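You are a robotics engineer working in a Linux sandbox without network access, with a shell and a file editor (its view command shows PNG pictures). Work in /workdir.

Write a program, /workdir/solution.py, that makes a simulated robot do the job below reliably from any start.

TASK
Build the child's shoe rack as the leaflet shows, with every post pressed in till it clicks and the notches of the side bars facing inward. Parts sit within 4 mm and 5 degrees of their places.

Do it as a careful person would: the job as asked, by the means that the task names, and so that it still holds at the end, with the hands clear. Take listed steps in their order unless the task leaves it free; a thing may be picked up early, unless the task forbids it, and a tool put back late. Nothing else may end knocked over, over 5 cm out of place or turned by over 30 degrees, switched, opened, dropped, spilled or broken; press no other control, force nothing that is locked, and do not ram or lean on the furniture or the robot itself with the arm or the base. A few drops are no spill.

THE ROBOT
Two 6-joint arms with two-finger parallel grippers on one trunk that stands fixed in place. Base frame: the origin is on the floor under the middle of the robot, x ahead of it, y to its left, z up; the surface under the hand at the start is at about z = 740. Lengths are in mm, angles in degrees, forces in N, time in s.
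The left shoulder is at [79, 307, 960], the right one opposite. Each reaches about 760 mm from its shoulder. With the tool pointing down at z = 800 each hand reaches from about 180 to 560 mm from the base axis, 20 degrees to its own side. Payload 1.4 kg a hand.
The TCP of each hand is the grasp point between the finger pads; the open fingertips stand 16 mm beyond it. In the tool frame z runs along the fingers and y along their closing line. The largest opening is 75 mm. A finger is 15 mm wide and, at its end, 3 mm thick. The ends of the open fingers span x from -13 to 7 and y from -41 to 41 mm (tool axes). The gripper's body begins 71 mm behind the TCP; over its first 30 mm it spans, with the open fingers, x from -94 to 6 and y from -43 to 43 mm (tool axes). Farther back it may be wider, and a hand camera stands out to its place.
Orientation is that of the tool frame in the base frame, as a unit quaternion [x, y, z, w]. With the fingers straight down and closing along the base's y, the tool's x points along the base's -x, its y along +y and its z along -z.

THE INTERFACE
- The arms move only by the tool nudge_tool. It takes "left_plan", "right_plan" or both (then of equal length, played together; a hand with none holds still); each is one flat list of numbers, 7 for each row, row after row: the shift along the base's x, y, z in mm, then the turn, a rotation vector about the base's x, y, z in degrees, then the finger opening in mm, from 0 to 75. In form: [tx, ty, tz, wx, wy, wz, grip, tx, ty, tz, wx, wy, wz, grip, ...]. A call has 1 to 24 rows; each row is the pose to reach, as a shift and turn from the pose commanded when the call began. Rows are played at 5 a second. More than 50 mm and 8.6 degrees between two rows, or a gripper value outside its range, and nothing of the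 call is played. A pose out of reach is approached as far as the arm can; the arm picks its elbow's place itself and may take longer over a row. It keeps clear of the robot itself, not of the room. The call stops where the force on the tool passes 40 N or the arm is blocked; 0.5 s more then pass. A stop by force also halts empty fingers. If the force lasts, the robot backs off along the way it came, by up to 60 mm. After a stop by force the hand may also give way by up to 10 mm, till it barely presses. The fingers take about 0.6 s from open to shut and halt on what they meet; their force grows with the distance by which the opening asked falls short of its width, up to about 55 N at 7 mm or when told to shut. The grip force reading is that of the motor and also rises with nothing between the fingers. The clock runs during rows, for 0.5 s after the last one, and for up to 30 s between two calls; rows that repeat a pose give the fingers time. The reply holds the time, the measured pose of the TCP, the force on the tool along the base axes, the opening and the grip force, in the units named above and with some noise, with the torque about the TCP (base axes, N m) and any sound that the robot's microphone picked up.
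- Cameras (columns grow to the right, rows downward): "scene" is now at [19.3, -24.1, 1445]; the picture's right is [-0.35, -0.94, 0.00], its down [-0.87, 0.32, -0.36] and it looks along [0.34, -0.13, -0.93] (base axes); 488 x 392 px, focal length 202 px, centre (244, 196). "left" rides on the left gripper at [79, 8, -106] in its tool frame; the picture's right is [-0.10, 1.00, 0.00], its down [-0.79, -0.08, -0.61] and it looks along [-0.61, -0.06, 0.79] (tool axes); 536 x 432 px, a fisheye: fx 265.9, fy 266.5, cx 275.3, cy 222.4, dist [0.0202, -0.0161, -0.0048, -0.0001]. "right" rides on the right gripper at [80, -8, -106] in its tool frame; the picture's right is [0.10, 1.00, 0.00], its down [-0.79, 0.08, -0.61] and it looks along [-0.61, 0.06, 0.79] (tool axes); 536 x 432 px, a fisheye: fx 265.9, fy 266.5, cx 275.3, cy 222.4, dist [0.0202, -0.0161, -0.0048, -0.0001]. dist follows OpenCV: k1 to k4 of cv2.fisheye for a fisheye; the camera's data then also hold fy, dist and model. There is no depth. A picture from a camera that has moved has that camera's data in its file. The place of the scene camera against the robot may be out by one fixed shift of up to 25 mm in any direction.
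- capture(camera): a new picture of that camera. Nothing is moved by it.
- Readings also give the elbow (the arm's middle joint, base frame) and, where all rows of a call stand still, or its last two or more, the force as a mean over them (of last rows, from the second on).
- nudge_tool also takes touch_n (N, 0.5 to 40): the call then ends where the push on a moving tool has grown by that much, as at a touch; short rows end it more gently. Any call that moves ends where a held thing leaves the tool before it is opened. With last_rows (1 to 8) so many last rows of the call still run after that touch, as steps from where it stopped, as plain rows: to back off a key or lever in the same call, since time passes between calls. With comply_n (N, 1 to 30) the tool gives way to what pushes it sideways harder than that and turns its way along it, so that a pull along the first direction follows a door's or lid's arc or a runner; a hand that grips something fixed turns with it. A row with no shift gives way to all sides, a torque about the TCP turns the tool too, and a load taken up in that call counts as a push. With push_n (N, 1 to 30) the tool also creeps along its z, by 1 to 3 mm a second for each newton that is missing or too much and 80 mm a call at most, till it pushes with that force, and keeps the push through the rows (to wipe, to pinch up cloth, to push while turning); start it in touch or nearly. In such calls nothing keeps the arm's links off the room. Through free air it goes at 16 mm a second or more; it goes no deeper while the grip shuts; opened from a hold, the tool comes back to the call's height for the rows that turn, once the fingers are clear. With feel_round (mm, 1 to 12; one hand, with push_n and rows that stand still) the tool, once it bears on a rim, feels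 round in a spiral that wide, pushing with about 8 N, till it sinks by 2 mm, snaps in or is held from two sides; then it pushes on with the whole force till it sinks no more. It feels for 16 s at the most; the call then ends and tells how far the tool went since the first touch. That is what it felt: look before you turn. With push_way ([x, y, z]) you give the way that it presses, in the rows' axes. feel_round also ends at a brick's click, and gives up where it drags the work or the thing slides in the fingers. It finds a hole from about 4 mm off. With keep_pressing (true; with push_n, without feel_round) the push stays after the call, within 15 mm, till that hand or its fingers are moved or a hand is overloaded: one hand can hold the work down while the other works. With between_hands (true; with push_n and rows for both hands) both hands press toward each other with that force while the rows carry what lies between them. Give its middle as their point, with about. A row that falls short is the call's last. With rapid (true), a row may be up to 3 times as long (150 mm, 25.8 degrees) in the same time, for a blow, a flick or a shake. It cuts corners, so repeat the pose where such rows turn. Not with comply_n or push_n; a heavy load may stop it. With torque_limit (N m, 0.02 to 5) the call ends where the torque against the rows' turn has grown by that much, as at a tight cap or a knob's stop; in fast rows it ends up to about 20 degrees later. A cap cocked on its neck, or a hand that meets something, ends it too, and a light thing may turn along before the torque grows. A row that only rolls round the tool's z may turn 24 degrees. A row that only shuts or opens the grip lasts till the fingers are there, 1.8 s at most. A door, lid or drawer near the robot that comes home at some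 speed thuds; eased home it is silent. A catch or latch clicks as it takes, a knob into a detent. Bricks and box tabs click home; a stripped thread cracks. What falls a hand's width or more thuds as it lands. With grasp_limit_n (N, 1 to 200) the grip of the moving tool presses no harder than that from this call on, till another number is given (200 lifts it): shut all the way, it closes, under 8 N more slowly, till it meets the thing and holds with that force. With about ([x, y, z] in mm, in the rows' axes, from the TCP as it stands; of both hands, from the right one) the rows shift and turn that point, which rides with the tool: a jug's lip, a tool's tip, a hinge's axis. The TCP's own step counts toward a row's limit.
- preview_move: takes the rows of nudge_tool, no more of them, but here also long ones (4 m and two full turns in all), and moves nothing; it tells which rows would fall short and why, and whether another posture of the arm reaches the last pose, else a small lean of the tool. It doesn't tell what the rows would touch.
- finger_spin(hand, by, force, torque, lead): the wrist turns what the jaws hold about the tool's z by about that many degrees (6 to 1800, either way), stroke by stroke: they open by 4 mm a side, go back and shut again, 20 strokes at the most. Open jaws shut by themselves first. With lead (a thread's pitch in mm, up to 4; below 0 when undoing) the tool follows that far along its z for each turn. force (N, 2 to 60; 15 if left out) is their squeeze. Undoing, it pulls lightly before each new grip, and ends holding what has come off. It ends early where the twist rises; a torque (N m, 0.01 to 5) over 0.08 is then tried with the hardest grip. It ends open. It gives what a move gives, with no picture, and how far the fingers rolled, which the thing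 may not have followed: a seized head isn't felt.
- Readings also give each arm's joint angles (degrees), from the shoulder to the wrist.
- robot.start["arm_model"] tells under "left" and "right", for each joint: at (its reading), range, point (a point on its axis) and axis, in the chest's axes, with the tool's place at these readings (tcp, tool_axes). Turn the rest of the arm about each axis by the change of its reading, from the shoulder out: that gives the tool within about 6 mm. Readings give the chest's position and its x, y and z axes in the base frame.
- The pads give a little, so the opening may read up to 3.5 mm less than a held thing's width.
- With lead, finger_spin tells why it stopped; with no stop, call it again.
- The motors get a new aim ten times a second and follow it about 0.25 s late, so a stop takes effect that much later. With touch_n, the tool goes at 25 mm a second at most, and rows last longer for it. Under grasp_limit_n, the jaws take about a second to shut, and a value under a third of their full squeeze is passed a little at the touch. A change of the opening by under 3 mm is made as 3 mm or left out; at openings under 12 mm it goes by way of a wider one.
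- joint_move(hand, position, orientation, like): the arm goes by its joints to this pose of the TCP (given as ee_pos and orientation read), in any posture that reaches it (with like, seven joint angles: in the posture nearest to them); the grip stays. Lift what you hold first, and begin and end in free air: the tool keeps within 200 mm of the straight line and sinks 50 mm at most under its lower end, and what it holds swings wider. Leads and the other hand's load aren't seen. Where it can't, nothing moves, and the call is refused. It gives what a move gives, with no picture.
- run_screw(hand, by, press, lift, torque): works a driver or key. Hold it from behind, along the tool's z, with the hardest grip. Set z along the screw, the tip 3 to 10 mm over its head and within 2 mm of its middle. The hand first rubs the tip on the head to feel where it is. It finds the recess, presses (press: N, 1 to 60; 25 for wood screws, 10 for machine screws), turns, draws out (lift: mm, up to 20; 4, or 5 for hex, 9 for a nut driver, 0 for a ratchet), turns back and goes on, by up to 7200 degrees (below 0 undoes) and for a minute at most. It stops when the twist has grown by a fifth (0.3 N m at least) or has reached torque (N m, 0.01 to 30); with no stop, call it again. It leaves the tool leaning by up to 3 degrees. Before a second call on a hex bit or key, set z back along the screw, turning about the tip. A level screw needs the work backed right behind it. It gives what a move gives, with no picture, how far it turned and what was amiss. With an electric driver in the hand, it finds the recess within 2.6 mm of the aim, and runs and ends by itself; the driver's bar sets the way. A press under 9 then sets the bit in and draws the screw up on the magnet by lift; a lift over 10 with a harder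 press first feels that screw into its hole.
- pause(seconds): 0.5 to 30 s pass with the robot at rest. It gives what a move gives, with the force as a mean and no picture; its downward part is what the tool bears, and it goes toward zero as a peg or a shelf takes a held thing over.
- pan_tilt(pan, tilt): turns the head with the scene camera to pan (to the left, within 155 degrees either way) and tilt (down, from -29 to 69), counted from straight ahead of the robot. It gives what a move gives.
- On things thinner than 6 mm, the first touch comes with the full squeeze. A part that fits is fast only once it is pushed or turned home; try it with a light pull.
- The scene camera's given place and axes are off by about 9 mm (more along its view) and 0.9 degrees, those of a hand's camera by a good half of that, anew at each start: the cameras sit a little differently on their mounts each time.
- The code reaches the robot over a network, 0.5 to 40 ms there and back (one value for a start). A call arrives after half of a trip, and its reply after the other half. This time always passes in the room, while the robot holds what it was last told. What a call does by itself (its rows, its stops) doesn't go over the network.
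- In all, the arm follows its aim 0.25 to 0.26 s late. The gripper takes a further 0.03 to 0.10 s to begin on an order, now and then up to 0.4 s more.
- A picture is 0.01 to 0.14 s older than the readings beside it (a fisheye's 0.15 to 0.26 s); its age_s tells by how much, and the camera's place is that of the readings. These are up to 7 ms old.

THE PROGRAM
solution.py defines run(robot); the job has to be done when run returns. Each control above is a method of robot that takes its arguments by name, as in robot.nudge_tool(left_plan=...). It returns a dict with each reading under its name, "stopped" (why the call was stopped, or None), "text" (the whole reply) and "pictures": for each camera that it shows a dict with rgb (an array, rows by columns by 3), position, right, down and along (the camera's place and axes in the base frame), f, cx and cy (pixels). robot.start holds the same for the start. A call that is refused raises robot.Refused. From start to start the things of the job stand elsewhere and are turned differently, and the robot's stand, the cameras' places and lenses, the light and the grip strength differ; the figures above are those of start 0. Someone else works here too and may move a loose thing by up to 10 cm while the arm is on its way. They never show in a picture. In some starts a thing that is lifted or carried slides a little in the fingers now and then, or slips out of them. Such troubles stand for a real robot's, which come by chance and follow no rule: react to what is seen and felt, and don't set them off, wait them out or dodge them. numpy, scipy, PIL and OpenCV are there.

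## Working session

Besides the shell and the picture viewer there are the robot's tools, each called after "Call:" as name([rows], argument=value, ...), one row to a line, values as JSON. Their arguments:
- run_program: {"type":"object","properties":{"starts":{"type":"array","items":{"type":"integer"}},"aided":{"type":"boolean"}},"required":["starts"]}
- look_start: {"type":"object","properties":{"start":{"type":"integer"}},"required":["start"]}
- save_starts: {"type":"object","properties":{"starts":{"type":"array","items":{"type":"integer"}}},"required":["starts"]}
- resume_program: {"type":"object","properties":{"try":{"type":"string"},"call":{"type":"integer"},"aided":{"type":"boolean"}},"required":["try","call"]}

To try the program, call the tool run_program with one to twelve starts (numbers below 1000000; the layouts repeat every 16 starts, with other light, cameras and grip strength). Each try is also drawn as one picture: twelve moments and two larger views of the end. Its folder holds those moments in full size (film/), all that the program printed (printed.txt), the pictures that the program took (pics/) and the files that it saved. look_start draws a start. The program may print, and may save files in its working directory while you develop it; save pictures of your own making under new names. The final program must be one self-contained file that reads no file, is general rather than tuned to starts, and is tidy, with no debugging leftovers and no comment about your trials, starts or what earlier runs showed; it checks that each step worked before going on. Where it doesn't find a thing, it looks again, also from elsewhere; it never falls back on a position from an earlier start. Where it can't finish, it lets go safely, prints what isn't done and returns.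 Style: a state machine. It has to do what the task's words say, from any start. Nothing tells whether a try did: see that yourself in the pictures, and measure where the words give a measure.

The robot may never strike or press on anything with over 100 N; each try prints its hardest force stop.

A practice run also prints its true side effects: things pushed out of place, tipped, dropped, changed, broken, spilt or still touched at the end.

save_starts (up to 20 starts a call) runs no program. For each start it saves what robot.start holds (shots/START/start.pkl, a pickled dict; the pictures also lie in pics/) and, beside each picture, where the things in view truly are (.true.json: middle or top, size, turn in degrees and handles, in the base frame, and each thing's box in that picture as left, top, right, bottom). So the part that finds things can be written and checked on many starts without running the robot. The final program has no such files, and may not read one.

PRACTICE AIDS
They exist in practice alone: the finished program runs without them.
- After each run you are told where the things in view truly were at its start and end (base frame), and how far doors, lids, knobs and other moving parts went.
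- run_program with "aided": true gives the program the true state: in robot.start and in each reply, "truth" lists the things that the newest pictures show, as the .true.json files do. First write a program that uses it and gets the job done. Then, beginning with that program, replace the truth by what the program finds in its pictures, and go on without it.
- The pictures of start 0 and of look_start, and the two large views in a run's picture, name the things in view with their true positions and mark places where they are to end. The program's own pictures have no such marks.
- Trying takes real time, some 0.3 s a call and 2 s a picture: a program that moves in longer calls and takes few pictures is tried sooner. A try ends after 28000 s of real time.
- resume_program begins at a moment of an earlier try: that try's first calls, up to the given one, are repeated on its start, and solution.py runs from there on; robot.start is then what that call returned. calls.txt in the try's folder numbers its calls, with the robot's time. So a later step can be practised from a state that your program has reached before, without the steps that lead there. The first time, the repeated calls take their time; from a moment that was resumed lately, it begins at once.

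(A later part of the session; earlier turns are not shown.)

```bash
cd /workdir/dev; cat fake.py; cat fk.sh fs.sh; cat trace.py; cat snap.py; cat common.py; cat ed.py; cat t32.py; cat t47.py
```

```text
from common import *
import traceback
LAY=pickle.load(open('/workdir/dev/layouts.pkl','rb'))
class Fake:
    class Refused(Exception): pass
    def __init__(s,n):
        s.start=pickle.load(open(f'/workdir/shots/{n}/start.pkl','rb')); s.k={h:Kinematics(s.start,h) for h in HANDS}
        s.q={h:np.array(s.start[h+'_joint angles'])[JOINTS]*DEG for h in HANDS}; s.cmd={h:s.k[h].forward(s.q[h]) for h in HANDS}; s.w={h:75. for h in HANDS}; s.calls=s.pics=s.rows=0; s.pressing=False; s.worst=(99,); s.rng=np.random.default_rng(n)
    def preview_move(s,**kw): return {'text':'every row is in reach'}
    def capture(s,camera): s.pics+=1; return {'pictures':s.start['pictures']}
    def nudge_tool(s,**kw):
        (k,plan),=kw.items(); h=k[:-5]; rows=np.reshape(plan,(-1,7)); s.calls+=1; s.rows+=len(rows); kin=s.k[h]; arm=s.job.arms[h]; last=s.cmd[h]; b=s.job.belief
        assert len(rows)<=24 and np.isfinite(rows).all()
        noise=s.rng.normal(0,.35,3)
        for r in rows:
            T=pose(expm(r[3:6]*DEG)@s.cmd[h][:3,:3],s.cmd[h][:3,3]+r[:3]+noise); d=between(last,T); last=T
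            assert norm(d[:3])<50 and norm(d[3:])<8.6*DEG,d
            a=kin.inverse(T)
            if kin.margin(a)<-0.5 and (np.isnan(a).any() or np.minimum(a-kin.limits[:,0],kin.limits[:,1]-a).min()<0): print('   ROW OUT OF REACH',s.job.state,h,a/DEG); a=np.nan_to_num(a,nan=0)+np.isnan(a)*s.q[h]
            f=Arm.FRICTION+np.eye(6)[1]*.085*DEG*abs(kin.weight_torque(s.q[h])[1]); a=a-(arm.rest(s.q[h])-arm.middle-s.q[h])
            if not s.pressing: s.q[h]=np.clip(s.q[h],a-f,a+f)
            if s.job.room.low is not None and not s.pressing:
                m=s.job.move; ig=[m.part] if m and not m.part.hand==h else []
                c=s.job.room.clearance(h,s.q[h]+b.joint_error(h,s.q[h],arm.sides),s.w[h],None,ig)
                if c<s.worst[0]: s.worst=(round(float(c)),s.job.state,s.job.seat.name,h)
        s.cmd[h]=last; g=rows[-1,6]
        if g>0: s.w[h]=g
        elif s.w[h]>28:
            p=s.job.move.part; y=np.abs(s.k[h].forward(s.q[h])[:3,1]@b.where(p)[:3,:3]); s.w[h]=(p.kind.width if p.kind.round or y[0]>y[2] else 25)-3
        r={'text':'','stopped':None}
        for h in HANDS:
            T=s.k[h].forward(s.q[h]); q=np.zeros(7); q[JOINTS]=s.q[h]/DEG
            r.update({h+'_joint angles':q,h+'_ee_pos':T[:3,3],h+'_orientation':Rotation.from_matrix(T[:3,:3]).as_quat(),h+'_grip_width':s.w[h]})
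        return r
def run(n,flip=0,verbose=False,prepare=None):
    L=LAY[n]; rb=Fake(n); job=rb.job=Job(rb); b=job.belief; t0=time.time(); log=[]
    def discover(view,depths):
        if b.shelf.pose is None: b.put(b.shelf,L['shelf'],spread(1,.1))
        elif b.things[1].pose is None:
            for t,k in zip(b.things[1:3],('block','holder')):
                b.put(t,L[k],spread(1,.1)); kind,slots,d=STORES[t.kind]
                for p,x in zip(b.of(kind),slots[::-1]): b.put(p,t.pose@x,d,t)
            for p,x in zip(b.of(RAIL)[::-1],L['loose rails']): b.put(p,x,spread(1,.1))
            for kind,k in((MIDDLE_BAR,'middle'),(TOP_BAR,'top')):
                for i,(p,x) in enumerate(zip(b.of(kind),L[k])): b.put(p,x@turn('z',180*(flip>>i&1)),spread(1,.1))
            if prepare: prepare(job)
    def follow(view,t):
        X=inv(b.camera(view.name))@b.where(t); P,o=job.sight.outline(view,t.kind,X,job.sight.surroundings(view.name,thing=t))
        if len(P)<12: return
        uv,nn,mv=view.linearise(X,P,o); J=(nn[:,None]@mv)[:,0]; H=J.T@J*4*min(1,80/len(J)); H=np.linalg.inv(np.eye(6)+H@(spread([.9,.9,.3],.15) if t.kind is RAIL else spread(.2,.15)))@H
        b.observe_thing(view.name,t,Fit(X,H,np.zeros(6),1,len(P))); t.seen+=1
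    job.sight.discover=discover; job.sight.follow=follow; job.sight.back_of_table=lambda v:L['wall']; job.sight.find_fingers=lambda h,v:True
    for a in job.arms.values():
        def press(q,p,f,a=a): rb.pressing=True; Arm.press(a,q,p,f); a.clicks+=1
        def relax(q,a=a): Arm.relax(a,q); rb.pressing=False
        a.press,a.relax=press,relax
    for name in 'survey choose search pick carry hand_over set_down fit secure press inspect recover finish'.split():
        def wrap(name=name,f=getattr(job,name)):
            job.state=name; t=time.time(); m=job.move
            if name in('pick','hand_over','set_down','fit'): log.append((m.part.kind.name[0].upper() if name=='pick' else '')+name[0]+m.hand[0]+('%.0f'%m.cost if name in('pick','fit') else ''))
            r=f()
            if verbose: print('  ',job.seat.name,name,'%.1fs'%(time.time()-t),rb.calls,rb.pics,job.move and (job.move.hand,round(job.move.cost,1),job.move.tool[:3,3],job.move.tool[:3,2]))
            return r
        setattr(job,name,wrap)
    try: job.run()
    except Exception: traceback.print_exc()
    print(f'L{n}',f'{time.time()-t0:.0f}s calls',rb.calls,'pics',rb.pics,'rows',rb.rows,'worst',rb.worst,' '.join(log),flush=True)
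    return job
if __name__=='__main__':
    for a in sys.argv[2:]: run(int(a),int(sys.argv[1][0]),'v' in sys.argv[1])
#!/bin/bash
# fk.sh flip  (background, both cores)
export OMP_NUM_THREADS=1
python fake.py $1 0 1 2 3 4 5 6 7 > f0.txt 2>&1 & sleep 2; python fake.py $1 8 9 10 11 12 13 14 15 > f1.txt 2>&1; wait; ./fs.sh
cat /workdir/dev/f0.txt /workdir/dev/f1.txt | uniq -c | sed -e 's/Not done: \([^,]*\),.*/Not done: \1/' -e 's/Ppl[0-4] fl[0-4] //g' -e 's/Ppr[0-4] fr[0-4] //g' -e 's/Rpr[0-4] fr[0-4] //g' | grep -v "is built"
np.set_printoptions(precision=1, suppress=True, linewidth=200)
NAMES = {'rail holder': HOLDER, 'bottom shelf': SHELF, 'rack post': POST, 'rack rail': RAIL, 'middle side bar': MIDDLE_BAR, 'top side bar': TOP_BAR}
LOG = open('trace.txt', 'w', buffering=1)
def log(*a): print(*a, file=LOG)
TIMES = collections.Counter()
class Proxy:
    def __init__(s, robot): s.robot, s.start, s.Refused, s.n, s.last, s.truth = robot, robot.start, robot.Refused, 0, None, None
    def __getattr__(s, name):
        def call(**kw):
            s.n += 1; t0 = time.time()
            r = getattr(s.robot, name)(**kw); TIMES[name] += time.time() - t0; TIMES[name + ' n'] += 1
            if r.get('truth'): s.truth = r['truth']
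            if name == 'capture': s.last = r
            elif name == 'preview_move':
                if 'every row' not in r['text']: log('      PREVIEW', r['text'])
            else:
                ex = [l for l in r['text'].split('\n') if not l.startswith(('left_', 'right_', 'chest', 'head', 't:', 'truth')) and 'joints allow' not in l]
                h = next((h for h in HANDS if h + '_plan' in kw), None)
                if h: log('      #%d t=%.0f' % (s.n, r['t']), h, len(kw[h + '_plan']) // 7, 'rows', np.array(r[h + '_ee_pos']), 'F', np.array(r[h + '_contact_force']), 'w', r[h + '_grip_width'], ' | '.join(ex)[:400])
            return r
        return call
def overlay(sight, view, fits, s=1.5):
    b = sight.belief; img = cv2.resize((255 * (view.rgb / 255) ** .8)[:, :, ::-1].astype(np.uint8), None, fx=s, fy=s, interpolation=cv2.INTER_CUBIC)
    for t in b.known():
        X = inv(b.camera(view.name)) @ b.where(t); P, o = sight.outline(view, t.kind, X, sight.surroundings(view.name, thing=t))
        for u in (view.pixels(apply(X, P)) + .5) * s - .5: cv2.circle(img, tuple(np.round(u * 16).astype(int)), 10, (255, 0, 255), -1, cv2.LINE_AA, 4)
        if t.kind in BARS:
            u = (view.pixels(apply(X, [[0, 0, 34], [22, 0, 34]])) * s).astype(int); cv2.line(img, tuple(u[0]), tuple(u[1]), (0, 255, 255), 1)
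        if fits.get(t) and len(P):
            u = (view.pixels(apply(X, P.mean(0))) * s).astype(int); cv2.putText(img, '%d' % (100 * fits[t].share), tuple(u), 0, .45, (0, 255, 0), 1)
    return img
def truth_errors(job):
    b, out = job.belief, []
    def mid(t): return apply(b.where(t), t.kind.shape.ball[:3] * (t.kind is not SHELF) + [0, 0, 13 * (t.kind is SHELF)])
    for t in [b.shelf] + ([job.move.part] if job.move else []) + ([b.things[2]] if job.seat.kind is RAIL else []):
        c = [np.array(x['centre']) for x in job.robot.truth or [] if NAMES.get(x['name']) is t.kind]
        if t.pose is not None and c: d = min((mid(t) - x for x in c), key=norm); out.append(f'{t.kind.name} {d}')
    return '; '.join(out)
FITS = {}
_follow, _look, _press, _hover = Sight.follow, Job.look, Arm.press, Job.hover
def follow(s, view, t):
    FITS[t] = f = _follow(s, view, t); return f
def look(s, hand):
    n = s.robot.n + 1; FITS.clear(); dump_obj(s, f'snaps/look{n:03d}.pkl'); t0 = time.process_time()
    v = _look(s, hand); b = s.belief
    log(f'    look #{n} {hand} {time.process_time() - t0:.1f}s known {len(b.known())}', ' '.join(f'{t.kind.name[:2]}{b.things.index(t)}:{f.share * 100:.0f}/{f.count}' for t, f in FITS.items() if f), '|', truth_errors(s))
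    p = s.move and s.move.part
    if p and p.hand and s.move.action == 'fit': log('       misfit', s.misfit(p, b.shelf.pose @ s.seat.pose).ravel(), 'unsure %.2f' % s.unsure(p))
    if s.robot.truth: pickle.dump(s.robot.truth, open(f'snaps/truth{n:03d}.pkl', 'wb'))
    if p and p.built: log('       seat misfit', s.misfit(p, b.shelf.pose @ s.seat.pose).ravel(), 'unsure z %.2f' % s.unsure(p, [2]))
    cv2.imwrite(f'over/{n:03d}.jpg', overlay(s.sight, v, FITS)); return v
def press(s, q, point, force): log('     press', force); _press(s, q, point, force)
def hover(s, arm, T, place, good=0.0):
    _hover(s, arm, T, place, good); log('       hovered', s.misfit(s.belief.held(arm.hand), place).ravel())
Sight.follow, Job.look, Arm.press, Job.hover = follow, look, press, hover
def wrap(name, f):
    def state(s):
        m = s.move
        if name not in ('recover',) or True: dump_obj(s, f'snaps/state{s.robot.n:03d}_{name}.pkl')
        log(f'#{s.robot.n} {name}: {s.seat.name}', (m.hand, round(float(m.cost), 1), m.tool[:3, 3], m.tool[:3, 2]) if m and name in ('pick', 'fit', 'hand_over', 'set_down') else '')
        try: return f(s)
        except Trouble as t: log('  TROUBLE', t); raise
    setattr(Job, name, state)
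for _n in STATES: wrap(_n, getattr(Job, _n))
def run(robot):
    os.makedirs('snaps', exist_ok=True); os.makedirs('over', exist_ok=True); robot = Proxy(robot); t0 = time.time()
    if RESUME:
        job = load_obj(RESUME, robot); name = os.path.basename(RESUME); robot.n = int(name[5:8])
        st = pickle.load(open('/workdir/shots/0/start.pkl', 'rb')); job.planner.fields = Planner(job.belief, job.room, job.sight, st).fields
        job.run(name[9:-4])
    else: Job(robot).run()
    print('calls', robot.n, 'real', round(time.time() - t0), {k: round(v) for k, v in TIMES.items()})
import pickle, os, time, io, traceback
def dump_obj(obj, path):
    names = {id(v): k for k, v in globals().items() if isinstance(v, Kind) or (isinstance(v, type) and v.__module__ == Kind.__module__)}
    class P(pickle.Pickler):
        def persistent_id(s, o):
            if id(o) in names: return names[id(o)]
            if isinstance(o, View): return '<view>'
            if type(o).__name__ in ('Proxy', 'Fake'): return '<robot>'
    with open(path, 'wb') as f: P(f).dump(obj)
def load_obj(path, robot=None):
    class U(pickle.Unpickler):
        def persistent_load(s, k): return None if k == '<view>' else robot if k == '<robot>' else globals()[k]
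    return U(open(path, 'rb')).load()
import sys,pickle,subprocess,importlib,time,json,os
sys.path[:0]=['/workdir','/workdir/dev']
subprocess.run([sys.executable,'/workdir/build.py','/workdir/dev/lib.py','/workdir/dev/snap.py'],check=True)
from lib import *
import lib
from mont import mont
np.set_printoptions(precision=2,suppress=True,linewidth=200)
def overlay(sight,view,things=None,s=2,fits=None):
    b=sight.belief; img=cv2.resize((255*(view.rgb/255)**.8)[:,:,::-1].astype(np.uint8),None,fx=s,fy=s,interpolation=cv2.INTER_CUBIC)
    for t in things or b.known():
        X=inv(b.camera(view.name))@b.where(t); P,o=sight.outline(view,t.kind,X,sight.surroundings(view.name,thing=t))
        for u in (view.pixels(apply(X,P))+.5)*s-.5: cv2.circle(img,tuple(np.round(u*16).astype(int)),14,(255,0,255),-1,cv2.LINE_AA,4)
        if t.kind in BARS:
            u=(view.pixels(apply(X,[[0,0,34],[22,0,34]]))*s).astype(int); cv2.line(img,tuple(u[0]),tuple(u[1]),(0,255,255),2)
        if fits and fits.get(t):
            u=(view.pixels(apply(X,P.mean(0) if len(P) else np.zeros(3)))*s).astype(int); cv2.putText(img,'%d'%(100*fits[t].share),tuple(u),0,.5,(0,255,0),1)
    return img
NAMES={'bottom shelf':SHELF,'rack post':POST,'rack rail':RAIL,'middle side bar':MIDDLE_BAR,'top side bar':TOP_BAR}
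def errors(b,truth):
    out=[]
    for tr in truth:
        k=NAMES.get(tr['name']); c=[t for t in b.known() if t.kind is k]
        if k is None: continue
        if not c: out.append((tr['name'],None,None)); continue
        d=[apply(b.where(t),k.shape.ball[:3]*(k is not SHELF)+[0,0,13*(k is SHELF)])-tr['centre'] for t in c]; i=np.argmin(norm(np.array(d)))
        out.append((tr['name'],d[i],c[i]))
    return out
import glob
def snap(run,n,kind='look'):
    f=glob.glob(f'/workdir/runs/{run:03d}_*/snaps/{kind}{n:03d}*.pkl') if kind=='look' else glob.glob(f'/workdir/runs/{run:03d}_*/snaps/state{n:03d}_{kind}.pkl')
    job=load_obj(f[0]); st=pickle.load(open('/workdir/shots/0/start.pkl','rb')); job.planner.fields=Planner(job.belief,job.room,job.sight,st).fields
    job.folder=os.path.dirname(os.path.dirname(f[0])); return job
def picture(folder,n):
    looks=sorted(glob.glob(f'{folder}/snaps/look*.pkl')); pics=sorted((f for f in glob.glob(f'{folder}/pics/*.png') if 'scene' not in f and '/000_' not in f),key=lambda f:int(os.path.basename(f).split('_')[0]))
    f=pics[len(pics)-len(looks)+looks.index(f'{folder}/snaps/look{n:03d}.pkl')]; p=json.load(open(f[:-4]+'.json')); p['rgb']=cv2.imread(f)[:,:,::-1]; return f[:-4].split('_')[-1],p
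def sub(path,*pairs):
    path='/workdir/'+path; s=open(path).read()
    for a,b in zip(pairs[::2],pairs[1::2]):
        if isinstance(a,tuple):
            i=s.index(a[0]); j=s.index(a[1],i); s=s[:i]+b+s[j:]
        else:
            assert s.count(a)==1,(s.count(a),a); s=s.replace(a,b)
    open(path,'w').write(s)
from fake import *
def setup(n):
    rb=Fake(n); job=rb.job=Job(rb); b=job.belief; L=LAY[n]
    b.put(b.shelf,L['shelf'],spread(1,.1))
    for t,k in zip(b.things[1:3],('block','holder')):
        b.put(t,L[k],spread(1,.1)); kind,slots,d=STORES[t.kind]
        for p,x in zip(b.of(kind),slots[::-1]): b.put(p,t.pose@x,d,t)
    for kind,k in((MIDDLE_BAR,'middle'),(TOP_BAR,'top')):
        for i,(p,x) in enumerate(zip(b.of(kind),L[k])): b.put(p,x,spread(1,.1))
    r=job.room; r.window,r.leaflet,r.leaflet_end=L['wall']; r.take_stock()
    return job
if __name__=='__main__':
  n=int(sys.argv[1]); job=setup(n); b=job.belief
  for part in b.of(*BARS):
    print(part.kind.name,part.pose[:3,3],heading(part.pose[:3,1]))
    for h in HANDS:
      for along in (0,30,50):
        row=[]
        for tilt in (-30,-15,0,15,30):
            g=min(bar_grasps([(along,tilt,0,4,0)]),key=lambda g:(part.pose@g.pose)[0,0]); T=part.pose@g.pose
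            q=b.kin[h].inverse(np.array([shifted(T,d*UP) for d in (0,22,65)])); m=b.kin[h].margin(q).min()
            row.append('m%3d g%3d'%(m,job.room.clearance(h,q,38,ignore=[part],alone=True).min()) if m>-89 else '   --    ')
        print('  ',h,along,' | '.join(row))
from common import *
job=snap(17,721,'set_down'); b=job.belief; m=job.move; h=m.hand; kin=b.kin[h]; r=job.room; part=m.part
print('tool',m.tool, 'place',m.place[:3,3],heading(m.place[:3,1]),'now',b.angles(h)/DEG,b.tool(h)[:3,3], 'other',b.tool('right')[:3,3])
for d in range(0,330,25):
    q=kin.inverse(shifted(m.tool,d*UP)); B=r.body(h,q,job.arms[h].width,part)
    g=r.distance(B[:-UPPER_ARM]); print(d,q/DEG,'margin %.0f'%kin.margin(q),'things %.0f (ball %d/%d)'%(g.min(),g.argmin(),len(B)),'own %.0f'%r.own_gap(B),'all %.0f'%r.clearance(h,q,job.arms[h].width,part))
print('start',r.clearance(h,b.angles(h),job.arms[h].width,part))
print([(t.kind.name,t.pose[:3,3]) for t in b.known() if not t.built and not t.hand], r.low,r.high,r.window,r.leaflet,r.leaflet_end)
```

```bash
cd /workdir; cat runs/017_start4/printed.txt | tail -20; tail -3 runs/017_start4/calls.txt; cat runs/016_start4/printed.txt | tail -3; grep -c "rows" runs/017_start4/trace.txt; grep " look #" runs/017_start4/trace.txt | awk '{s+=$4} END {print s, NR}'; grep "rows" runs/017_start4/trace.txt | awk '{s+=$4} END {print s, NR}'
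```

```text
lower middle rail, secure: the rail has not sunk into its place
lower middle rail, secure: the rail has not sunk into its place
right top bar, pick: the top bar is not where it was
right top bar, set_down: the left arm finds no free way
right top bar, set_down: the left arm finds no free way
right top bar, set_down: the left arm finds no free way
right top bar, set_down: the left arm finds no free way
right top bar, set_down: the left arm finds no free way
right top bar, set_down: the left arm finds no free way
right top bar, set_down: the left arm finds no free way
right top bar, set_down: the left arm finds no free way
right top bar, set_down: the left arm finds no free way
right top bar, set_down: the left arm finds no free way
Not done: right top bar, upper far rail, upper middle rail, upper near rail
calls 733 real 1411 {'preview_move': 172, 'preview_move n': 183, 'nudge_tool': 907, 'nudge_tool n': 183, 'capture': 132, 'capture n': 77}
731 844.6 s nudge_tool
732 844.6 s preview_move
733 845.9 s nudge_tool
lower middle rail, fit: the rail and its seat are not seen well enough
Not done: lower middle rail, lower near rail, upper far left post, upper far right post, upper near left post, upper near right post, left top bar, right top bar, upper far rail, upper middle rail, upper near rail
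calls 629 real 1523 {'preview_move': 243, 'preview_move n': 254, 'nudge_tool': 942, 'nudge_tool n': 254, 'capture': 203, 'capture n': 121}
183
24.9 77
1640 183
```

```bash
cd /workdir; sed -n 1,75p runs/017_start4/trace.txt | cut -c1-220
```

```text
#290 choose: left middle bar 
#290 pick: lower far rail ('right', 2.4, array([ 417.2, -302.5,  764.6]), array([ 0.,  0., -1.]))
      #292 t=340 right 24 rows [ 426.2 -300.1  829.2] F [0.7 0.  2.2] w 30.4 stops so far: 1
      #294 t=342 right 3 rows [ 428.1 -300.5  821.4] F [ 0.2 -0.3  2. ] w 30.4 stops so far: 1
    look #295 right 0.3s known 21 ra2:51/144 sh0:71/218 ra19:81/68 ra16:93/73 ra17:88/58 ra15:87/67 ra20:83/46 ra18:100/40 po3:98/43 po5:100/34 | shelf [-5.8 -3.8 -0.5]; rail [-8.5 -4.1  0.7]
      #297 t=344 right 8 rows [ 426.4 -300.6  766. ] F [ 0.3 -0.6  2.5] w 30.4 stops so far: 1
      #299 t=346 right 8 rows [ 425.7 -298.5  767.7] F [ 0.3 -0.5  2.7] w 30.4 stops so far: 1
      #301 t=348 right 8 rows [ 425.9 -299.7  764.7] F [-1.2 -1.3  1.9] w 30.4 stops so far: 1
      #303 t=350 right 2 rows [ 425.7 -299.   764.6] F [-0.8 -1.3  3.4] w 10.9 stops so far: 1
      #305 t=352 right 7 rows [ 427.4 -298.9  821.5] F [ 0.2 -0.9 -3.3] w 10.9 stops so far: 1
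#305 carry: lower far rail 
#305 fit: lower far rail ('right', 1.1, array([472.7, -93. , 877.3]), array([ 0.3, -0. , -1. ]))
      #307 t=355 left 15 rows [ 298.8  475.5 1021.4] F [4.1 2.2 3.7] w 45.4 stops so far: 1
      #309 t=361 right 24 rows [476.8 -79.8 920.3] F [6.  4.1 0.9] w 10.9 stops so far: 1
      #311 t=362 right 1 rows [477.1 -79.4 920.1] F [6.3 4.4 0.7] w 10.9 stops so far: 1
    look #312 right 0.2s known 21 sh0:100/274 mi12:100/30 ra19:96/24 po3:30/23 | shelf [-6.7 -3.8 -0.5]; rail [-5.2 -9.6 -0.4]
       misfit [  0.6   2.  -38.5  -4.8   3.1 -25.9] unsure 4.15
      #314 t=366 left 15 rows [451.4 131.  961.6] F [-1.5 -0.1  1.3] w 74.6 stops so far: 1
    look #315 left 0.4s known 21 sh0:93/344 ra2:56/64 po1:78/87 mi11:97/89 mi12:82/137 ra19:83/70 to14:87/47 ra20:89/87 ra18:83/41 po4:87/39 po6:100/34 po7:81/80 po8:100/80 po9:100/80 po10:100/82 to13:100/29 po3:100/62 p
       misfit [  0.2   1.1 -35.1  -5.2   2.2 -24. ] unsure 1.19
      #317 t=369 right 8 rows [475.6 -76.7 909.7] F [ 0.9 -0.4  1.1] w 10.9 stops so far: 1
      #319 t=371 right 10 rows [476.4 -78.2 908.3] F [ 0.8 -0.1  3. ] w 10.9 stops so far: 1
       hovered [ -1.4   0.  -21.8  -0.8  -0.  -23.2]
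    look #320 left 0.4s known 21 sh0:86/359 ra2:53/60 po1:60/85 mi11:98/88 mi12:91/126 ra19:87/68 to14:96/46 ra20:92/78 ra18:72/36 po4:80/40 po6:100/34 po7:80/82 po8:99/82 po9:100/82 po10:100/82 po3:97/62 to13:100/30 po5
       misfit [ -0.9   0.7 -22.8  -0.6   0.6 -22.4] unsure 1.32
       hovered [ -0.9   0.7 -22.8  -0.6   0.6 -22.4]
      #322 t=374 right 6 rows [475.4 -79.1 889.7] F [-0.1  1.   3.3] w 10.9 stops so far: 1
    look #323 left 0.4s known 21 sh0:91/360 ra2:33/45 po1:63/86 mi11:97/92 mi12:89/116 ra19:75/61 to14:94/47 ra20:82/73 ra18:69/35 po4:73/41 po6:100/34 po7:78/82 po8:99/82 po9:100/81 po10:100/82 po3:97/62 to13:100/30 po5
       misfit [  1.    0.9  -4.2  -1.5   1.3 -10. ] unsure 3.39
      #325 t=375 right 4 rows [478.3 -80.  904.8] F [-0.1  0.6 -2.7] w 10.9 stops so far: 1
    look #326 right 0.2s known 21 sh0:100/269 mi12:95/21 ra19:100/26 po3:0/15 | shelf [-5.6 -5.1 -0.5]; rail [ -3.6 -12.3  -1.7]
       misfit [ -0.5   3.4 -14.6  -4.7   4.1 -19.3] unsure 2.84
      #328 t=378 right 8 rows [474.  -80.2 904.3] F [-0.1 -0.6  1.9] w 10.9 stops so far: 1
      #330 t=380 right 10 rows [476.4 -77.7 904. ] F [0.1 0.5 2. ] w 10.9 stops so far: 1
       hovered [ -0.8   1.  -19.9  -1.2   1.  -20.2]
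    look #331 left 0.4s known 21 sh0:89/359 ra2:48/56 po1:62/86 mi11:99/87 mi12:93/123 ra19:71/66 to14:94/48 to13:100/31 ra20:92/76 po4:80/41 ra18:67/36 po6:100/33 po7:79/82 po8:98/82 po9:100/80 po10:100/82 po3:98/62 po5
       misfit [ -1.5  -0.1 -17.1  -0.5  -0.1 -23.9] unsure 1.46
       hovered [ -1.5  -0.1 -17.1  -0.5  -0.1 -23.9]
      #333 t=383 right 6 rows [476.2 -78.5 886.3] F [0.5 0.7 3.7] w 10.9 stops so far: 1
    look #334 left 0.4s known 21 sh0:89/361 ra2:26/46 po1:64/86 mi11:100/91 mi12:92/114 ra19:79/56 to14:96/47 to13:100/31 ra20:83/72 po4:76/42 ra18:69/36 po6:100/33 po7:78/82 po8:99/82 po9:100/81 po10:100/82 po3:98/62 po
       misfit [ 0.8  0.6 -4.  -3.5  1.3 -0.6] unsure 3.44
#334 secure: lower far rail 
      #336 t=385 right 2 rows [476.9 -79.6 887.4] F [-0.1 -0.9  0.2] w 29.8 stops so far: 1
      #338 t=387 right 7 rows [477.2 -79.9 946.7] F [ 1.  -0.2 -2.5] w 29.8 stops so far: 1
    look #339 left 0.4s known 21 sh0:90/362 ra2:25/81 po1:67/88 mi11:97/92 mi12:92/134 ra19:78/69 to14:87/47 to13:100/32 ra20:84/77 po4:78/41 ra18:73/45 ra17:7/14 po6:100/33 po7:77/82 po8:96/82 po9:100/81 po10:100/82 po3
       seat misfit [-2.   0.1 -1.8 -1.7  0.1 -1.9] unsure z 2.21
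    look #340 right 0.2s known 21 sh0:97/285 mi12:100/51 ra19:92/63 po3:23/22 po6:97/37 | shelf [-5.1 -4.6 -0.6]; rail [-4.9 -8.8  0.6]
       seat misfit [-0.1  1.8 -3.  -1.6  2.  -1.6] unsure z 1.44
#340 choose: lower far rail 
#340 pick: lower middle rail ('right', 1.7, array([ 462.6, -423.5,  762.7]), array([ 0.3,  0. , -0.9]))
      #342 t=393 right 22 rows [ 472.9 -416.8  823.2] F [-0.1 -0.5  2.8] w 29.8 stops so far: 1
    look #343 right 0.2s known 21 ra2:48/122 ra16:90/78 ra18:95/63 ra15:91/57 ra20:62/71 ra17:85/52 po5:100/62 sh0:92/49 | shelf [-6.1 -4.5 -0.5]; rail [-9.2 -5.3  0.3]
      #345 t=396 right 8 rows [ 470.6 -420.6  764.2] F [0.4 0.3 2.3] w 29.8 stops so far: 1
      #347 t=398 right 10 rows [ 469.8 -422.8  764.7] F [ 0.1 -0.2  3.1] w 29.8 stops so far: 1
      #349 t=399 right 2 rows [ 470.3 -423.8  764.9] F [ 0.  -0.4  3.9] w 10.9 stops so far: 1
      #351 t=401 right 7 rows [ 473.3 -424.9  825.6] F [-0.2 -0.2 -3.6] w 10.9 stops so far: 1
#351 carry: lower middle rail 
#351 fit: lower middle rail ('right', 0.2, array([440.4, -44.6, 875.6]), array([ 0.1,  0.3, -0.9]))
      #353 t=406 right 22 rows [443.8 -33.9 922.2] F [7.3 3.2 0.9] w 10.9 stops so far: 1
    look #354 right 0.3s known 21 sh0:93/184 po1:59/37 ra16:100/31 ra19:86/59 mi11:82/45 to13:100/27 po6:77/13 po4:86/57 po7:100/82 po8:100/43 | shelf [-4.9 -4.8 -0.5]; rail [-4.2 -6.   0.1]
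       misfit [  2.4   2.9 -37.3   1.    3.2 -37.9] unsure 2.86
      #356 t=410 left 11 rows [394.1 142.9 955.2] F [ 2.8 -2.2  0.5] w 74.6 stops so far: 1
    look #357 left 0.3s known 21 po1:60/87 mi11:70/92 sh0:100/28 to14:83/112 ra16:87/61 to13:81/48 ra19:80/71 po7:71/82 po8:100/80 po4:100/19 po9:100/80 po10:100/80 | shelf [-4.9 -5.1 -0.5]; rail [-4.6 -6.9 -0.3]
       misfit [  2.8   3.6 -39.    1.5   3.8 -35.3] unsure 0.73
      #359 t=412 right 8 rows [444.5 -31.2 904.2] F [1.2 0.7 1.6] w 10.9 stops so far: 1
       hovered [  0.8   0.7 -22.    1.1   0.7 -22.9]
    look #360 left 0.3s known 21 po1:55/87 mi11:62/79 sh0:7/27 to14:88/111 ra16:94/34 to13:73/48 ra19:100/33 po7:68/80 po8:100/82 po4:100/18 po9:100/80 po10:100/80 | shelf [-4.9 -4.9 -0.5]; rail [-5.  -6.2 -0.6]
       misfit [  1.2   1.2 -22.3   1.8   1.2 -19.4] unsure 0.82
      #362 t=415 right 10 rows [445.6 -29.4 903.7] F [0.9 0.2 1.8] w 10.9 stops so far: 1
       hovered [ -0.   -0.6 -20.    0.9  -0.7 -20.5]
      #364 t=417 right 6 rows [445.8 -31.  884.3] F [1.8 0.9 3.9] w 10.9 stops so far: 1
    look #365 left 0.3s known 21 po1:57/87 mi11:62/86 sh0:93/28 to14:89/111 to13:81/48 ra19:73/26 ra16:77/53 po7:80/80 po8:100/80 po4:100/18 po9:100/80 po10:100/80 | shelf [-5.7 -4.6 -0.5]; rail [-4.  -6.4  5.2]
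       misfit [-0.9  0.6 -6.1 -1.7  0.7 -7.1] unsure 2.96
      #367 t=419 right 4 rows [446.6 -31.2 900.8] F [ 0.5 -0.3 -2.7] w 10.9 stops so far: 1
    look #368 right 0.2s known 21 sh0:99/216 po1:56/32 ra16:100/24 ra19:94/51 to13:100/27 mi11:82/34 po7:100/82 po4:85/55 po8:100/35 | shelf [-4.5 -5.5 -0.5]; rail [-4.5 -7.2  2.6]
```

```bash
cd /workdir/dev; cat > e7.py <<'EOF'
from ed import sub
sub('src/d_sight.py',
'''        belief = self.belief
        X = inv(belief.camera(view.name)) @ belief.where(thing)
        doubt = belief.doubt(thing, belief.camera_moves(view.name))
''','''        belief = self.belief
        if thing.kind is RAIL and thing.hand == view.name:
            return None
        X = inv(belief.camera(view.name)) @ belief.where(thing)
        doubt = belief.doubt(thing, belief.camera_moves(view.name))
''',
'''"""Refines a known thing's pose, and counts whether it was seen or missed."""''',
'''"""Refines a known thing's pose, and counts whether it was seen or missed. A hand sees its own rail too poorly."""''')
sub('src/h_job.py',
'''across = 3 * unit(self.belief.shelf.pose[:3, 1] + 0.65 * UP)''',
'''across = 3 * unit(self.belief.shelf.pose[:3, 1] + 0.65 * UP + 0.25 * unit(place[:3, 3] - end))''',
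'''                print(f"{self.seat.name}, {state}: {trouble}")
''','''                print(f"{self.seat.name}, {state}: {trouble}")
                if state in ("pick", "hand_over", "set_down", "fit"):
                    self.planner.shun(self.move, 6 if isinstance(trouble, NoWay) else 1)
''',
'''                arm.withdraw(-self.belief.tool(hand)[:3, 2] if near_other else UP, 45)
''','''                with contextlib.suppress(Trouble):
                    arm.withdraw(-self.belief.tool(hand)[:3, 2] if near_other else UP, 45)
''',
'''        seat.part, part.built, part.side = part, True, 9
''','''        seat.part, part.built, part.side = part, True, 9
        self.planner.shunned.clear()
''')
sub('src/g_plan.py',
'''        self.random, self.whim = np.random.default_rng(2), 0.0
''','''        self.random, self.whim, self.shunned = np.random.default_rng(2), 0.0, []
''',
'''    def rate(self, hand, T, opening, purpose, part):''',
'''    def shun(self, move, cost):
        """Hand poses like those of a move that has failed cost more from now on."""
        self.shunned += [(m.hand, m.tool, cost) for m in (move, move.partner) if m]

    def rate(self, hand, T, opening, purpose, part):''',
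'''            cost[i] += np.where(gap > 0, (np.maximum(12 - gap, 0) / 6) ** 2, np.inf)
''','''            cost[i] += np.where(gap > 0, (np.maximum(12 - gap, 0) / 6) ** 2, np.inf) + (np.maximum(22 - gaps[-1], 0) / 9) ** 2
''',
'''        return cost + self.whim * self.random.random(len(cost))
''','''        for _, failed, penalty in (entry for entry in self.shunned if entry[0] == hand):
            cost += penalty * np.exp(-np.sum(((T - failed)[:, :3] / [0.5, 0.5, 0.5, 50]) ** 2, (1, 2)))
        return cost + self.whim * self.random.random(len(cost))
''')
sub('src/e_room.py',
'''        stops = np.vstack([raised.reshape(-1, 6), turned_about.reshape(-1, 6), hubs])
''','''        lines = kin.inverse(np.array([shifted(T, d * (UP + k * back)) for d in range(40, 300, 40) for k in (0, 0.5)]))
        stops = np.vstack([lines.reshape(-1, 6), raised.reshape(-1, 6), turned_about.reshape(-1, 6), hubs])
''',
'''((12, 500, 0), (50, 110, 0), (150, 80, self.ENOUGH / 2)):''','''((12, 500, 0), (50, 110, 0), (100, 80, 8), (150, 80, 14)):''')
sub('src/f_arm.py',
'''            preview = self.robot.preview_move(**plan)["text"]
            if "short" in preview:
                raise Trouble(preview)
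''','''            if np.abs(np.array(rows) - self.aim).max() > 15 * DEG and "short" in self.robot.preview_move(**plan)["text"]:
                raise NoWay("the robot would not follow the way")
''',
'''        while length > 10 and self.kin.margin(self.kin.inverse(shifted(here, length * way))) < 1:
            length -= 10
        self.glide(shifted(here, length * way), way, length, 12, 0.3)
''','''        lengths = np.linspace(0, length, 7)
        reached = self.kin.margin(self.kin.inverse(np.array([shifted(here, d * way) for d in lengths]))) > 0
        length = lengths[np.cumprod(reached).sum() - 1] * reached[0]
        self.glide(shifted(here, length * way), way, length, 12, 0.3)
''',
'''        self.opening = opening
        self.play([self.aim] * 2)''','''        self.opening = opening
        self.play([self.aim] * 2)
        if self.width < opening - 6:
            self.play([self.aim] * 4)''')
EOF
python e7.py && grep -n "preview" /workdir/runs/01[4-7]*/trace.txt /workdir/runs/01[4-7]*/printed.txt -i | grep -v calls | cut -c1-330 | head; (time ./fk.sh 3) 2>&1 | cut -c1-330
```

```text
/workdir/runs/015_start4/trace.txt:142:      PREVIEW left hand would fall short: row 3, 4, 5, 6, 7 (row 3: the arm would meet the other arm; short by 4.0 mm and 0.0 degrees; no clear posture reaches the last pose from here; it does with the tool turned by [0.0, 13.0, -8.0] degrees about the base axes)
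Still running in the background as job /tmp/bash_jobs.1000/0a14dce55eef (pid 5479).
```

```bash
cd /workdir; cat runs/015_start4/printed.txt | cut -c1-300; grep -n -B8 -A12 "TROUBLE" runs/015_start4/trace.txt | cut -c1-260 | sed -n 1,70p
```

```text
lower near right post, fit: left hand would fall short: row 3, 4, 5, 6, 7 (row 3: the arm would meet the other arm; short by 4.0 mm and 0.0 degrees; no clear posture reaches the last pose from here; it does with the tool turned by [0.0, 13.0, -8.0] degrees about the base axes)
right middle bar, pick: stopped in row 6 (left hand): the held thing left the tool; the commanded pose is now the measured one
right middle bar, recover: the middle bar has slipped out of the fingers
left middle bar: stopped in row 6 (left hand): the arm was blocked (hand on something outside); the commanded pose is now the measured one
left middle bar: pressed with the full force, but no click was heard
right middle bar, pick: stopped in row 9 (left hand): the arm was blocked (hand on something outside); the commanded pose is now the measured one
right middle bar, pick: the middle bar has been moved
right middle bar, pick: stopped in row 5 (left hand): the arm was blocked (hand on something outside); the commanded pose is now the measured one
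right middle bar, pick: stopped in row 4 (left hand): the arm was blocked (hand on something outside); the commanded pose is now the measured one
right middle bar, pick: stopped in row 3 (left hand): the force on the tool passed its limit at 42 N (the readings are from after the stop); the commanded pose is now the measured one
right middle bar, pick: stopped in row 4 (left hand): the force on the tool passed its limit at 45 N (the readings are from after the stop); the commanded pose is now the measured one
right middle bar, pick: stopped in row 4 (left hand): the arm was blocked (hand on something outside); the commanded pose is now the measured one
right middle bar, pick: stopped in row 4 (left hand): the arm was blocked (hand on something outside); the commanded pose is now the measured one
right middle bar, pick: stopped in row 4 (left hand): the force on the tool passed its limit at 42 N (the readings are from after the stop); the commanded pose is now the measured one
Not done: right middle bar, lower far rail, lower middle rail, lower near rail, upper far left post, upper far right post, upper near left post, upper near right post, left top bar, right top bar, upper far rail, upper middle rail, upper near rail
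calls 636 real 1298 {'preview_move': 154, 'preview_move n': 279, 'nudge_tool': 940, 'nudge_tool n': 278, 'capture': 127, 'capture n': 79}
135-      #164 t=199 left 10 rows [ 351.8 -178.3  870.1] F [-1.4  3.2  4. ] w 14.7 
136-      #166 t=202 left 10 rows [ 354.  -180.2  873.2] F [-0.7 -0.2  1.9] w 14.7 
137-       hovered [ -0.8  -0.2 -25.6]
138-    look #167 right 0.5s known 21 sh0:91/169 ra2:45/139 po1:33/36 ra20:79/97 ra19:81/98 ra18:65/98 ra17:81/98 ra16:86/98 ra15:85/98 po3:98/51 po5:100/14 po4:100/69 po6:100/34 po7:100/38 po8:100/80 po9:100/80 po10:100/68 | shelf [-7.5 -3.5 -0.4]; post [-9.7
139-       misfit [ -1.2  -1.7 -24.5] unsure 1.01
140-      #169 t=205 left 8 rows [ 354.1 -182.6  871.5] F [0.1 0.6 2.2] w 14.7 
141-       hovered [ -1.1   0.1 -23. ]
142-      PREVIEW left hand would fall short: row 3, 4, 5, 6, 7 (row 3: the arm would meet the other arm; short by 4.0 mm and 0.0 degrees; no clear posture reaches the last pose from here; it does with the tool turned by [0.0, 13.0, -8.0] degrees about the bas
143:  TROUBLE left hand would fall short: row 3, 4, 5, 6, 7 (row 3: the arm would meet the other arm; short by 4.0 mm and 0.0 degrees; no clear posture reaches the last pose from here; it does with the tool turned by [0.0, 13.0, -8.0] degrees about the base ax
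144-#170 recover: lower near right post 
145-      #172 t=206 left 6 rows [ 355.5 -182.1  918.5] F [ 0.1  0.  -3. ] w 14.7 
146-#172 choose: lower near right post 
147-#172 carry: lower near right post 
148-#172 fit: lower near right post ('left', 1.0, array([ 343.9, -174.7,  843.4]), array([ 0.1, -0.5, -0.9]))
149-      #174 t=209 left 9 rows [ 353.4 -182.1  891.5] F [ 5.7 -7.1  1.2] w 14.7 
150-    look #175 left 0.4s known 21 ra2:63/65 ra20:90/84 sh0:92/131 ra19:97/87 ra18:99/79 po3:87/60 ra17:97/64 ra16:82/45 po5:73/82 ra15:89/66 | shelf [-7.5 -4.4 -0.4]; post [-9.5 -3.5  5. ]
151-       misfit [ -0.4  -2.7 -42.3] unsure 4.13
152-      #177 t=212 right 6 rows [ 205.4 -143.4  905.9] F [ 0.2 -0.2  0.9] w 74.6 
153-    look #178 right 0.5s known 21 sh0:74/156 ra2:49/111 po1:27/44 mi12:94/53 to14:100/30 ra20:76/97 ra19:79/96 ra18:69/97 ra17:84/98 ra16:80/84 ra15:80/98 po3:93/68 to13:76/17 po4:100/44 po6:100/84 po7:100/80 po8:100/80 po9:100/55 po10:100/56 | shelf [-7.8
154-       misfit [ -0.5  -0.2 -41.9] unsure 0.52
155-      #180 t=214 left 8 rows [ 353.3 -183.   868.5] F [-0.4  1.9  2.1] w 14.7 
--
309-      #378 t=412 left 6 rows [405.8 419.  818.5] F [ 0.1 -1.3 -2.8] w 37.8 
310-#378 choose: right middle bar 
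311-#378 pick: right middle bar ('left', 4.3, array([400.8, 407.9, 760.7]), array([ 0.6,  0.4, -0.7]))
312-      #380 t=415 left 8 rows [402.8 416.4 818.3] F [ 0.2 -0.8  2.6] w 37.8 
313-    look #381 left 0.3s known 21 po1:37/60 mi11:77/122 to13:63/79 to14:89/123 po10:92/80 po9:100/80 po8:100/80 po7:100/69 | shelf [-8.1 -6.2 -0.3]; middle bar [67.6  1.5  0.2]
314-      #383 t=417 left 9 rows [405.  414.1 762.8] F [ 0.8 -1.6  2.6] w 37.8 
315-      #385 t=419 left 2 rows [405.2 414.  762.9] F [1.  0.2 3. ] w 20.8 
316-      #387 t=421 left 6 rows [404.9 413.9 818.3] F [-0.1 -0.1 -0.1] w 0.0 stopped in row 6 (left hand): the held thing left the tool; the commanded pose is now the measured one
317:  TROUBLE stopped in row 6 (left hand): the held thing left the tool; the commanded pose is now the measured one
318-#387 recover: right middle bar 
319:  TROUBLE the middle bar has slipped out of the fingers
320-#387 recover: right middle bar 
321-      #389 t=422 left 2 rows [405.  413.6 818.4] F [-1.4  0.2 -0.7] w 35.8 
322-#389 choose: right middle bar 
323-#389 pick: left middle bar ('left', 6.0, array([377.7, 203.6, 764.9]), array([-0., -0., -1.]))
324-      #391 t=429 left 20 rows [387.6 207.4 820.1] F [-0.2 -0.9  0.8] w 39.0 
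325-    look #392 left 0.6s known 21 sh0:78/145 mi12:100/97 to13:94/137 to14:99/92 po4:74/69 po1:41/29 mi11:90/131 | shelf [-8.  -6.4 -0.3]; middle bar [-6.4 -5.  -0.1]
326-      #394 t=432 left 8 rows [382.2 207.  762.7] F [ 0.4 -1.6  2.1] w 39.0 
327-      #396 t=433 left 2 rows [382.2 206.8 762.7] F [ 1.  -0.6  4.2] w 17.6 
328-      #398 t=434 left 6 rows [379.3 207.9 817.2] F [-0.3 -0.3 -3.2] w 17.6 
329-#398 carry: left middle bar 
330-#398 set_down: left middle bar ('left', 6.1, array([324.7, 421.8, 763.9]), array([-0.,  0., -1.]))
331-      #400 t=441 left 24 rows [331.5 427.  819.9] F [ 0.1 -1.2  1.4] w 17.6 
--
470-#570 choose: left middle bar 
471-#570 press: left middle bar 
472-#570 choose: left middle bar 
473-#570 pick: right middle bar ('left', 6.2, array([399.5, 411.9, 760.9]), array([ 0.6,  0.4, -0.7]))
474-      #572 t=615 left 18 rows [402.8 420.2 819.9] F [-0.5 -0.8  5.4] w 3.5 stops so far: 1
475-    look #573 left 0.4s known 21 po1:46/63 mi11:51/106 to13:56/81 to14:84/122 po10:92/80 po9:100/80 po8:100/80 po7:100/80 | shelf [-9.2 -5.3 -0.3]; middle bar [ 2.9 -4.9  0.1]
476-      #575 t=618 left 9 rows [452.2 431.3 808.6] F [-2.6 -1.3 13.3] w 3.8 stops so far: 1
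477-      #577 t=620 left 9 rows [465.  434.3 808.1] F [-0.1  0.2  2.7] w 3.8 stops so far: 2 | stopped in row 9 (left hand): the arm was blocked (hand on something outside); the commanded pose is now the measured one
478:  TROUBLE stopped in row 9 (left hand): the arm was blocked (hand on something outside); the commanded pose is now the measured one
479-#577 recover: right middle bar 
480-#577 choose: right middle bar 
481-#577 pick: right middle bar ('left', 5.8, array([406.6, 410.9, 760.9]), array([ 0.6,  0.4, -0.7]))
482-      #579 t=624 left 12 rows [400.1 414.6 804.8] F [ 1.1 -0.9  1.5] w 3.8 stops so far: 2
483-    look #580 left 0.5s known 21 po1:38/64 to13:66/92 mi11:9/64 to14:79/122 po10:94/66 po9:100/66 po8:100/66 po7:100/68 | shelf [-9.2 -5.3 -0.3]; middle bar [ 2.8 -4.9  0.1]
484-      #582 t=627 left 9 rows [410.7 419.1 855.6] F [-0.2 -0.5  2.1] w 4.2 stops so far: 2
485-    look #583 left 0.7s known 21 po1:58/60 mi11:72/139 to14:78/130 to13:76/68 po10:96/80 po9:100/80 po8:100/80 po7:100/80 | shelf [-9.2 -5.4 -0.3]; middle bar [67.5 13.9 -0. ]
486:  TROUBLE the middle bar has been moved
487-#583 recover: right middle bar 
488-#583 choose: right middle bar 
489-#583 pick: right middle bar ('left', 12.5, array([512. , 452.9, 763.7]), array([ 0.2,  0.2, -1. ]))
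490-      #585 t=633 left 18 rows [514.6 461.2 823.7] F [ 0.1 -1.2  4.3] w 4.2 stops so far: 2
491-    look #586 left 0.2s known 21 to14:96/136 mi11:74/86 po1:100/37 po10:74/73 | shelf [-9.2 -5.4 -0.3]; middle bar [66.4 13.8 -0. ]
492-      #588 t=636 left 8 rows [514.5 461.6 819.7] F [-3.5 -3.1 25.5] w 4.2 stops so far: 2
493-      #590 t=637 left 8 rows [515.5 459.5 823.5] F [-0.8 -0.4  4.8] w 4.2 stops so far: 3 | stopped in row 5 (left hand): the arm was blocked (hand on something outside); the commanded pose is now the measured one
```

```bash
cd /workdir; sed -n 425,474p runs/015_start4/trace.txt | cut -c1-230; cat /tmp/bash_jobs.1000/0a14dce55eef/stdout | cut -c1-330
```

```text
      #516 t=560 left 8 rows [391.9 131.5 905.8] F [0.  0.2 9.3] w 0.0 stops so far: 1
     press 16
      #518 t=562 left 6 rows [388.4 132.6 902.8] F [-1.3 -0.7 19.4] w 0.0 stops so far: 1
     press 20
      #520 t=564 left 6 rows [385.8 133.6 900.5] F [-0.5  0.5 23.6] w 0.0 stops so far: 1
     press 24
      #522 t=565 left 6 rows [384.7 134.6 896.7] F [ 0.4 -0.7 26.6] w 0.0 stops so far: 1
     press 28
      #524 t=567 left 6 rows [383.7 135.  896.1] F [-0.8  0.8 30.9] w 0.0 stops so far: 1
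      #526 t=568 left 4 rows [391.9 131.9 906.6] F [-1.2  0.4  2.8] w 0.0 stops so far: 1
      #528 t=570 left 6 rows [391.6 133.7 958.3] F [-0.4  0.1 -2.5] w 0.0 stops so far: 1
#528 choose: left middle bar 
#528 press: left middle bar 
      #530 t=573 left 12 rows [537.3 114.5 951.9] F [ 7.7 -1.9  2.1] w 74.6 stops so far: 1
    look #531 left 0.5s known 21 sh0:97/326 ra2:93/29 mi12:96/96 po6:96/47 po7:100/80 ra20:95/40 po8:89/79 ra19:100/29 ra15:95/37 po3:63/84 po5:86/84 po1:96/28 | shelf [-9.5 -6.3 -0.3]; middle bar [-7.  -5.7 -1. ]
      #533 t=575 left 2 rows [537.  114.5 951.4] F [ 6.2 -2.9  1.2] w 0.0 stops so far: 1
      #535 t=577 left 8 rows [539.4 114.7 901.2] F [ 0.3 -0.8  2.4] w 0.0 stops so far: 1
     press 16
      #537 t=579 left 6 rows [537.4 115.4 891.9] F [ 1.5 -2.  16.8] w 0.0 stops so far: 1
     press 20
      #539 t=581 left 6 rows [535.8 116.1 889. ] F [ 0.2 -0.9 20.3] w 0.0 stops so far: 1
     press 24
      #541 t=582 left 6 rows [535.1 115.7 885.4] F [-0.1 -1.8 23.3] w 0.0 stops so far: 1
     press 28
      #543 t=584 left 6 rows [534.2 116.3 882. ] F [-2.1 -0.8 26.5] w 0.0 stops so far: 1
      #545 t=586 left 7 rows [541.2 113.7 897.3] F [ 2.7 -1.2  1. ] w 0.0 stops so far: 1
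      #547 t=588 left 6 rows [539.3 114.1 957.1] F [-0.9 -0.3 -2.1] w 0.0 stops so far: 1
#547 choose: left middle bar 
#547 press: left middle bar 
      #549 t=591 left 12 rows [393.8 130.8 956.4] F [ 4.9 -2.8  1.3] w 74.9 stops so far: 1
    look #550 left 0.6s known 21 sh0:91/336 ra2:79/24 po1:84/91 mi12:99/88 to13:93/100 to14:94/132 po4:85/46 ra20:100/69 ra19:100/70 ra18:100/60 ra17:100/23 ra15:97/59 po6:46/26 po8:100/80 po9:100/80 po10:100/80 po3:70/84 po5:75/8
      #552 t=593 left 2 rows [393.8 130.7 956.1] F [ 4.  -2.9  0.3] w 0.0 stops so far: 1
      #554 t=595 left 9 rows [390.1 131.9 905.9] F [-0.7 -1.8  7.1] w 0.0 stops so far: 1
      #556 t=598 left 8 rows [390.3 131.8 905.4] F [-0.3 -0.6 11.8] w 0.0 stops so far: 1
      #558 t=600 left 8 rows [394.9 128.7 895.5] F [ 0.9 -0.4  4.9] w 0.0 stops so far: 1
     press 16
      #560 t=602 left 6 rows [392.1 128.9 892.9] F [ 1.4  0.3 18.9] w 0.0 stops so far: 1
     press 20
      #562 t=603 left 6 rows [390.3 129.9 891. ] F [ 0.4 -0.8 22.9] w 0.0 stops so far: 1
     press 24
      #564 t=605 left 6 rows [389.1 130.7 887.6] F [ 1.4 -1.1 24.6] w 0.0 stops so far: 1
     press 28
      #566 t=607 left 6 rows [388.6 130.7 886.5] F [ 0.8 -0.7 28.3] w 0.0 stops so far: 1
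      #568 t=608 left 4 rows [395.2 129.1 896.4] F [ 0.7 -0.9  1.2] w 0.0 stops so far: 1
      #570 t=610 left 6 rows [389.9 134.4 952. ] F [ 0.5  0.1 -2.8] w 0.0 stops so far: 1
#570 choose: left middle bar 
#570 press: left middle bar 
#570 choose: left middle bar 
#570 pick: right middle bar ('left', 6.2, array([399.5, 411.9, 760.9]), array([ 0.6,  0.4, -0.7]))
      #572 t=615 left 18 rows [402.8 420.2 819.9] F [-0.5 -0.8  5.4] w 3.5 stops so far: 1
/workdir/runs/015_start4/trace.txt:142:      PREVIEW left hand would fall short: row 3, 4, 5, 6, 7 (row 3: the arm would meet the other arm; short by 4.0 mm and 0.0 degrees; no clear posture reaches the last pose from here; it does with the tool turned by [0.0, 13.0, -8.0] degrees about the base axes)
```

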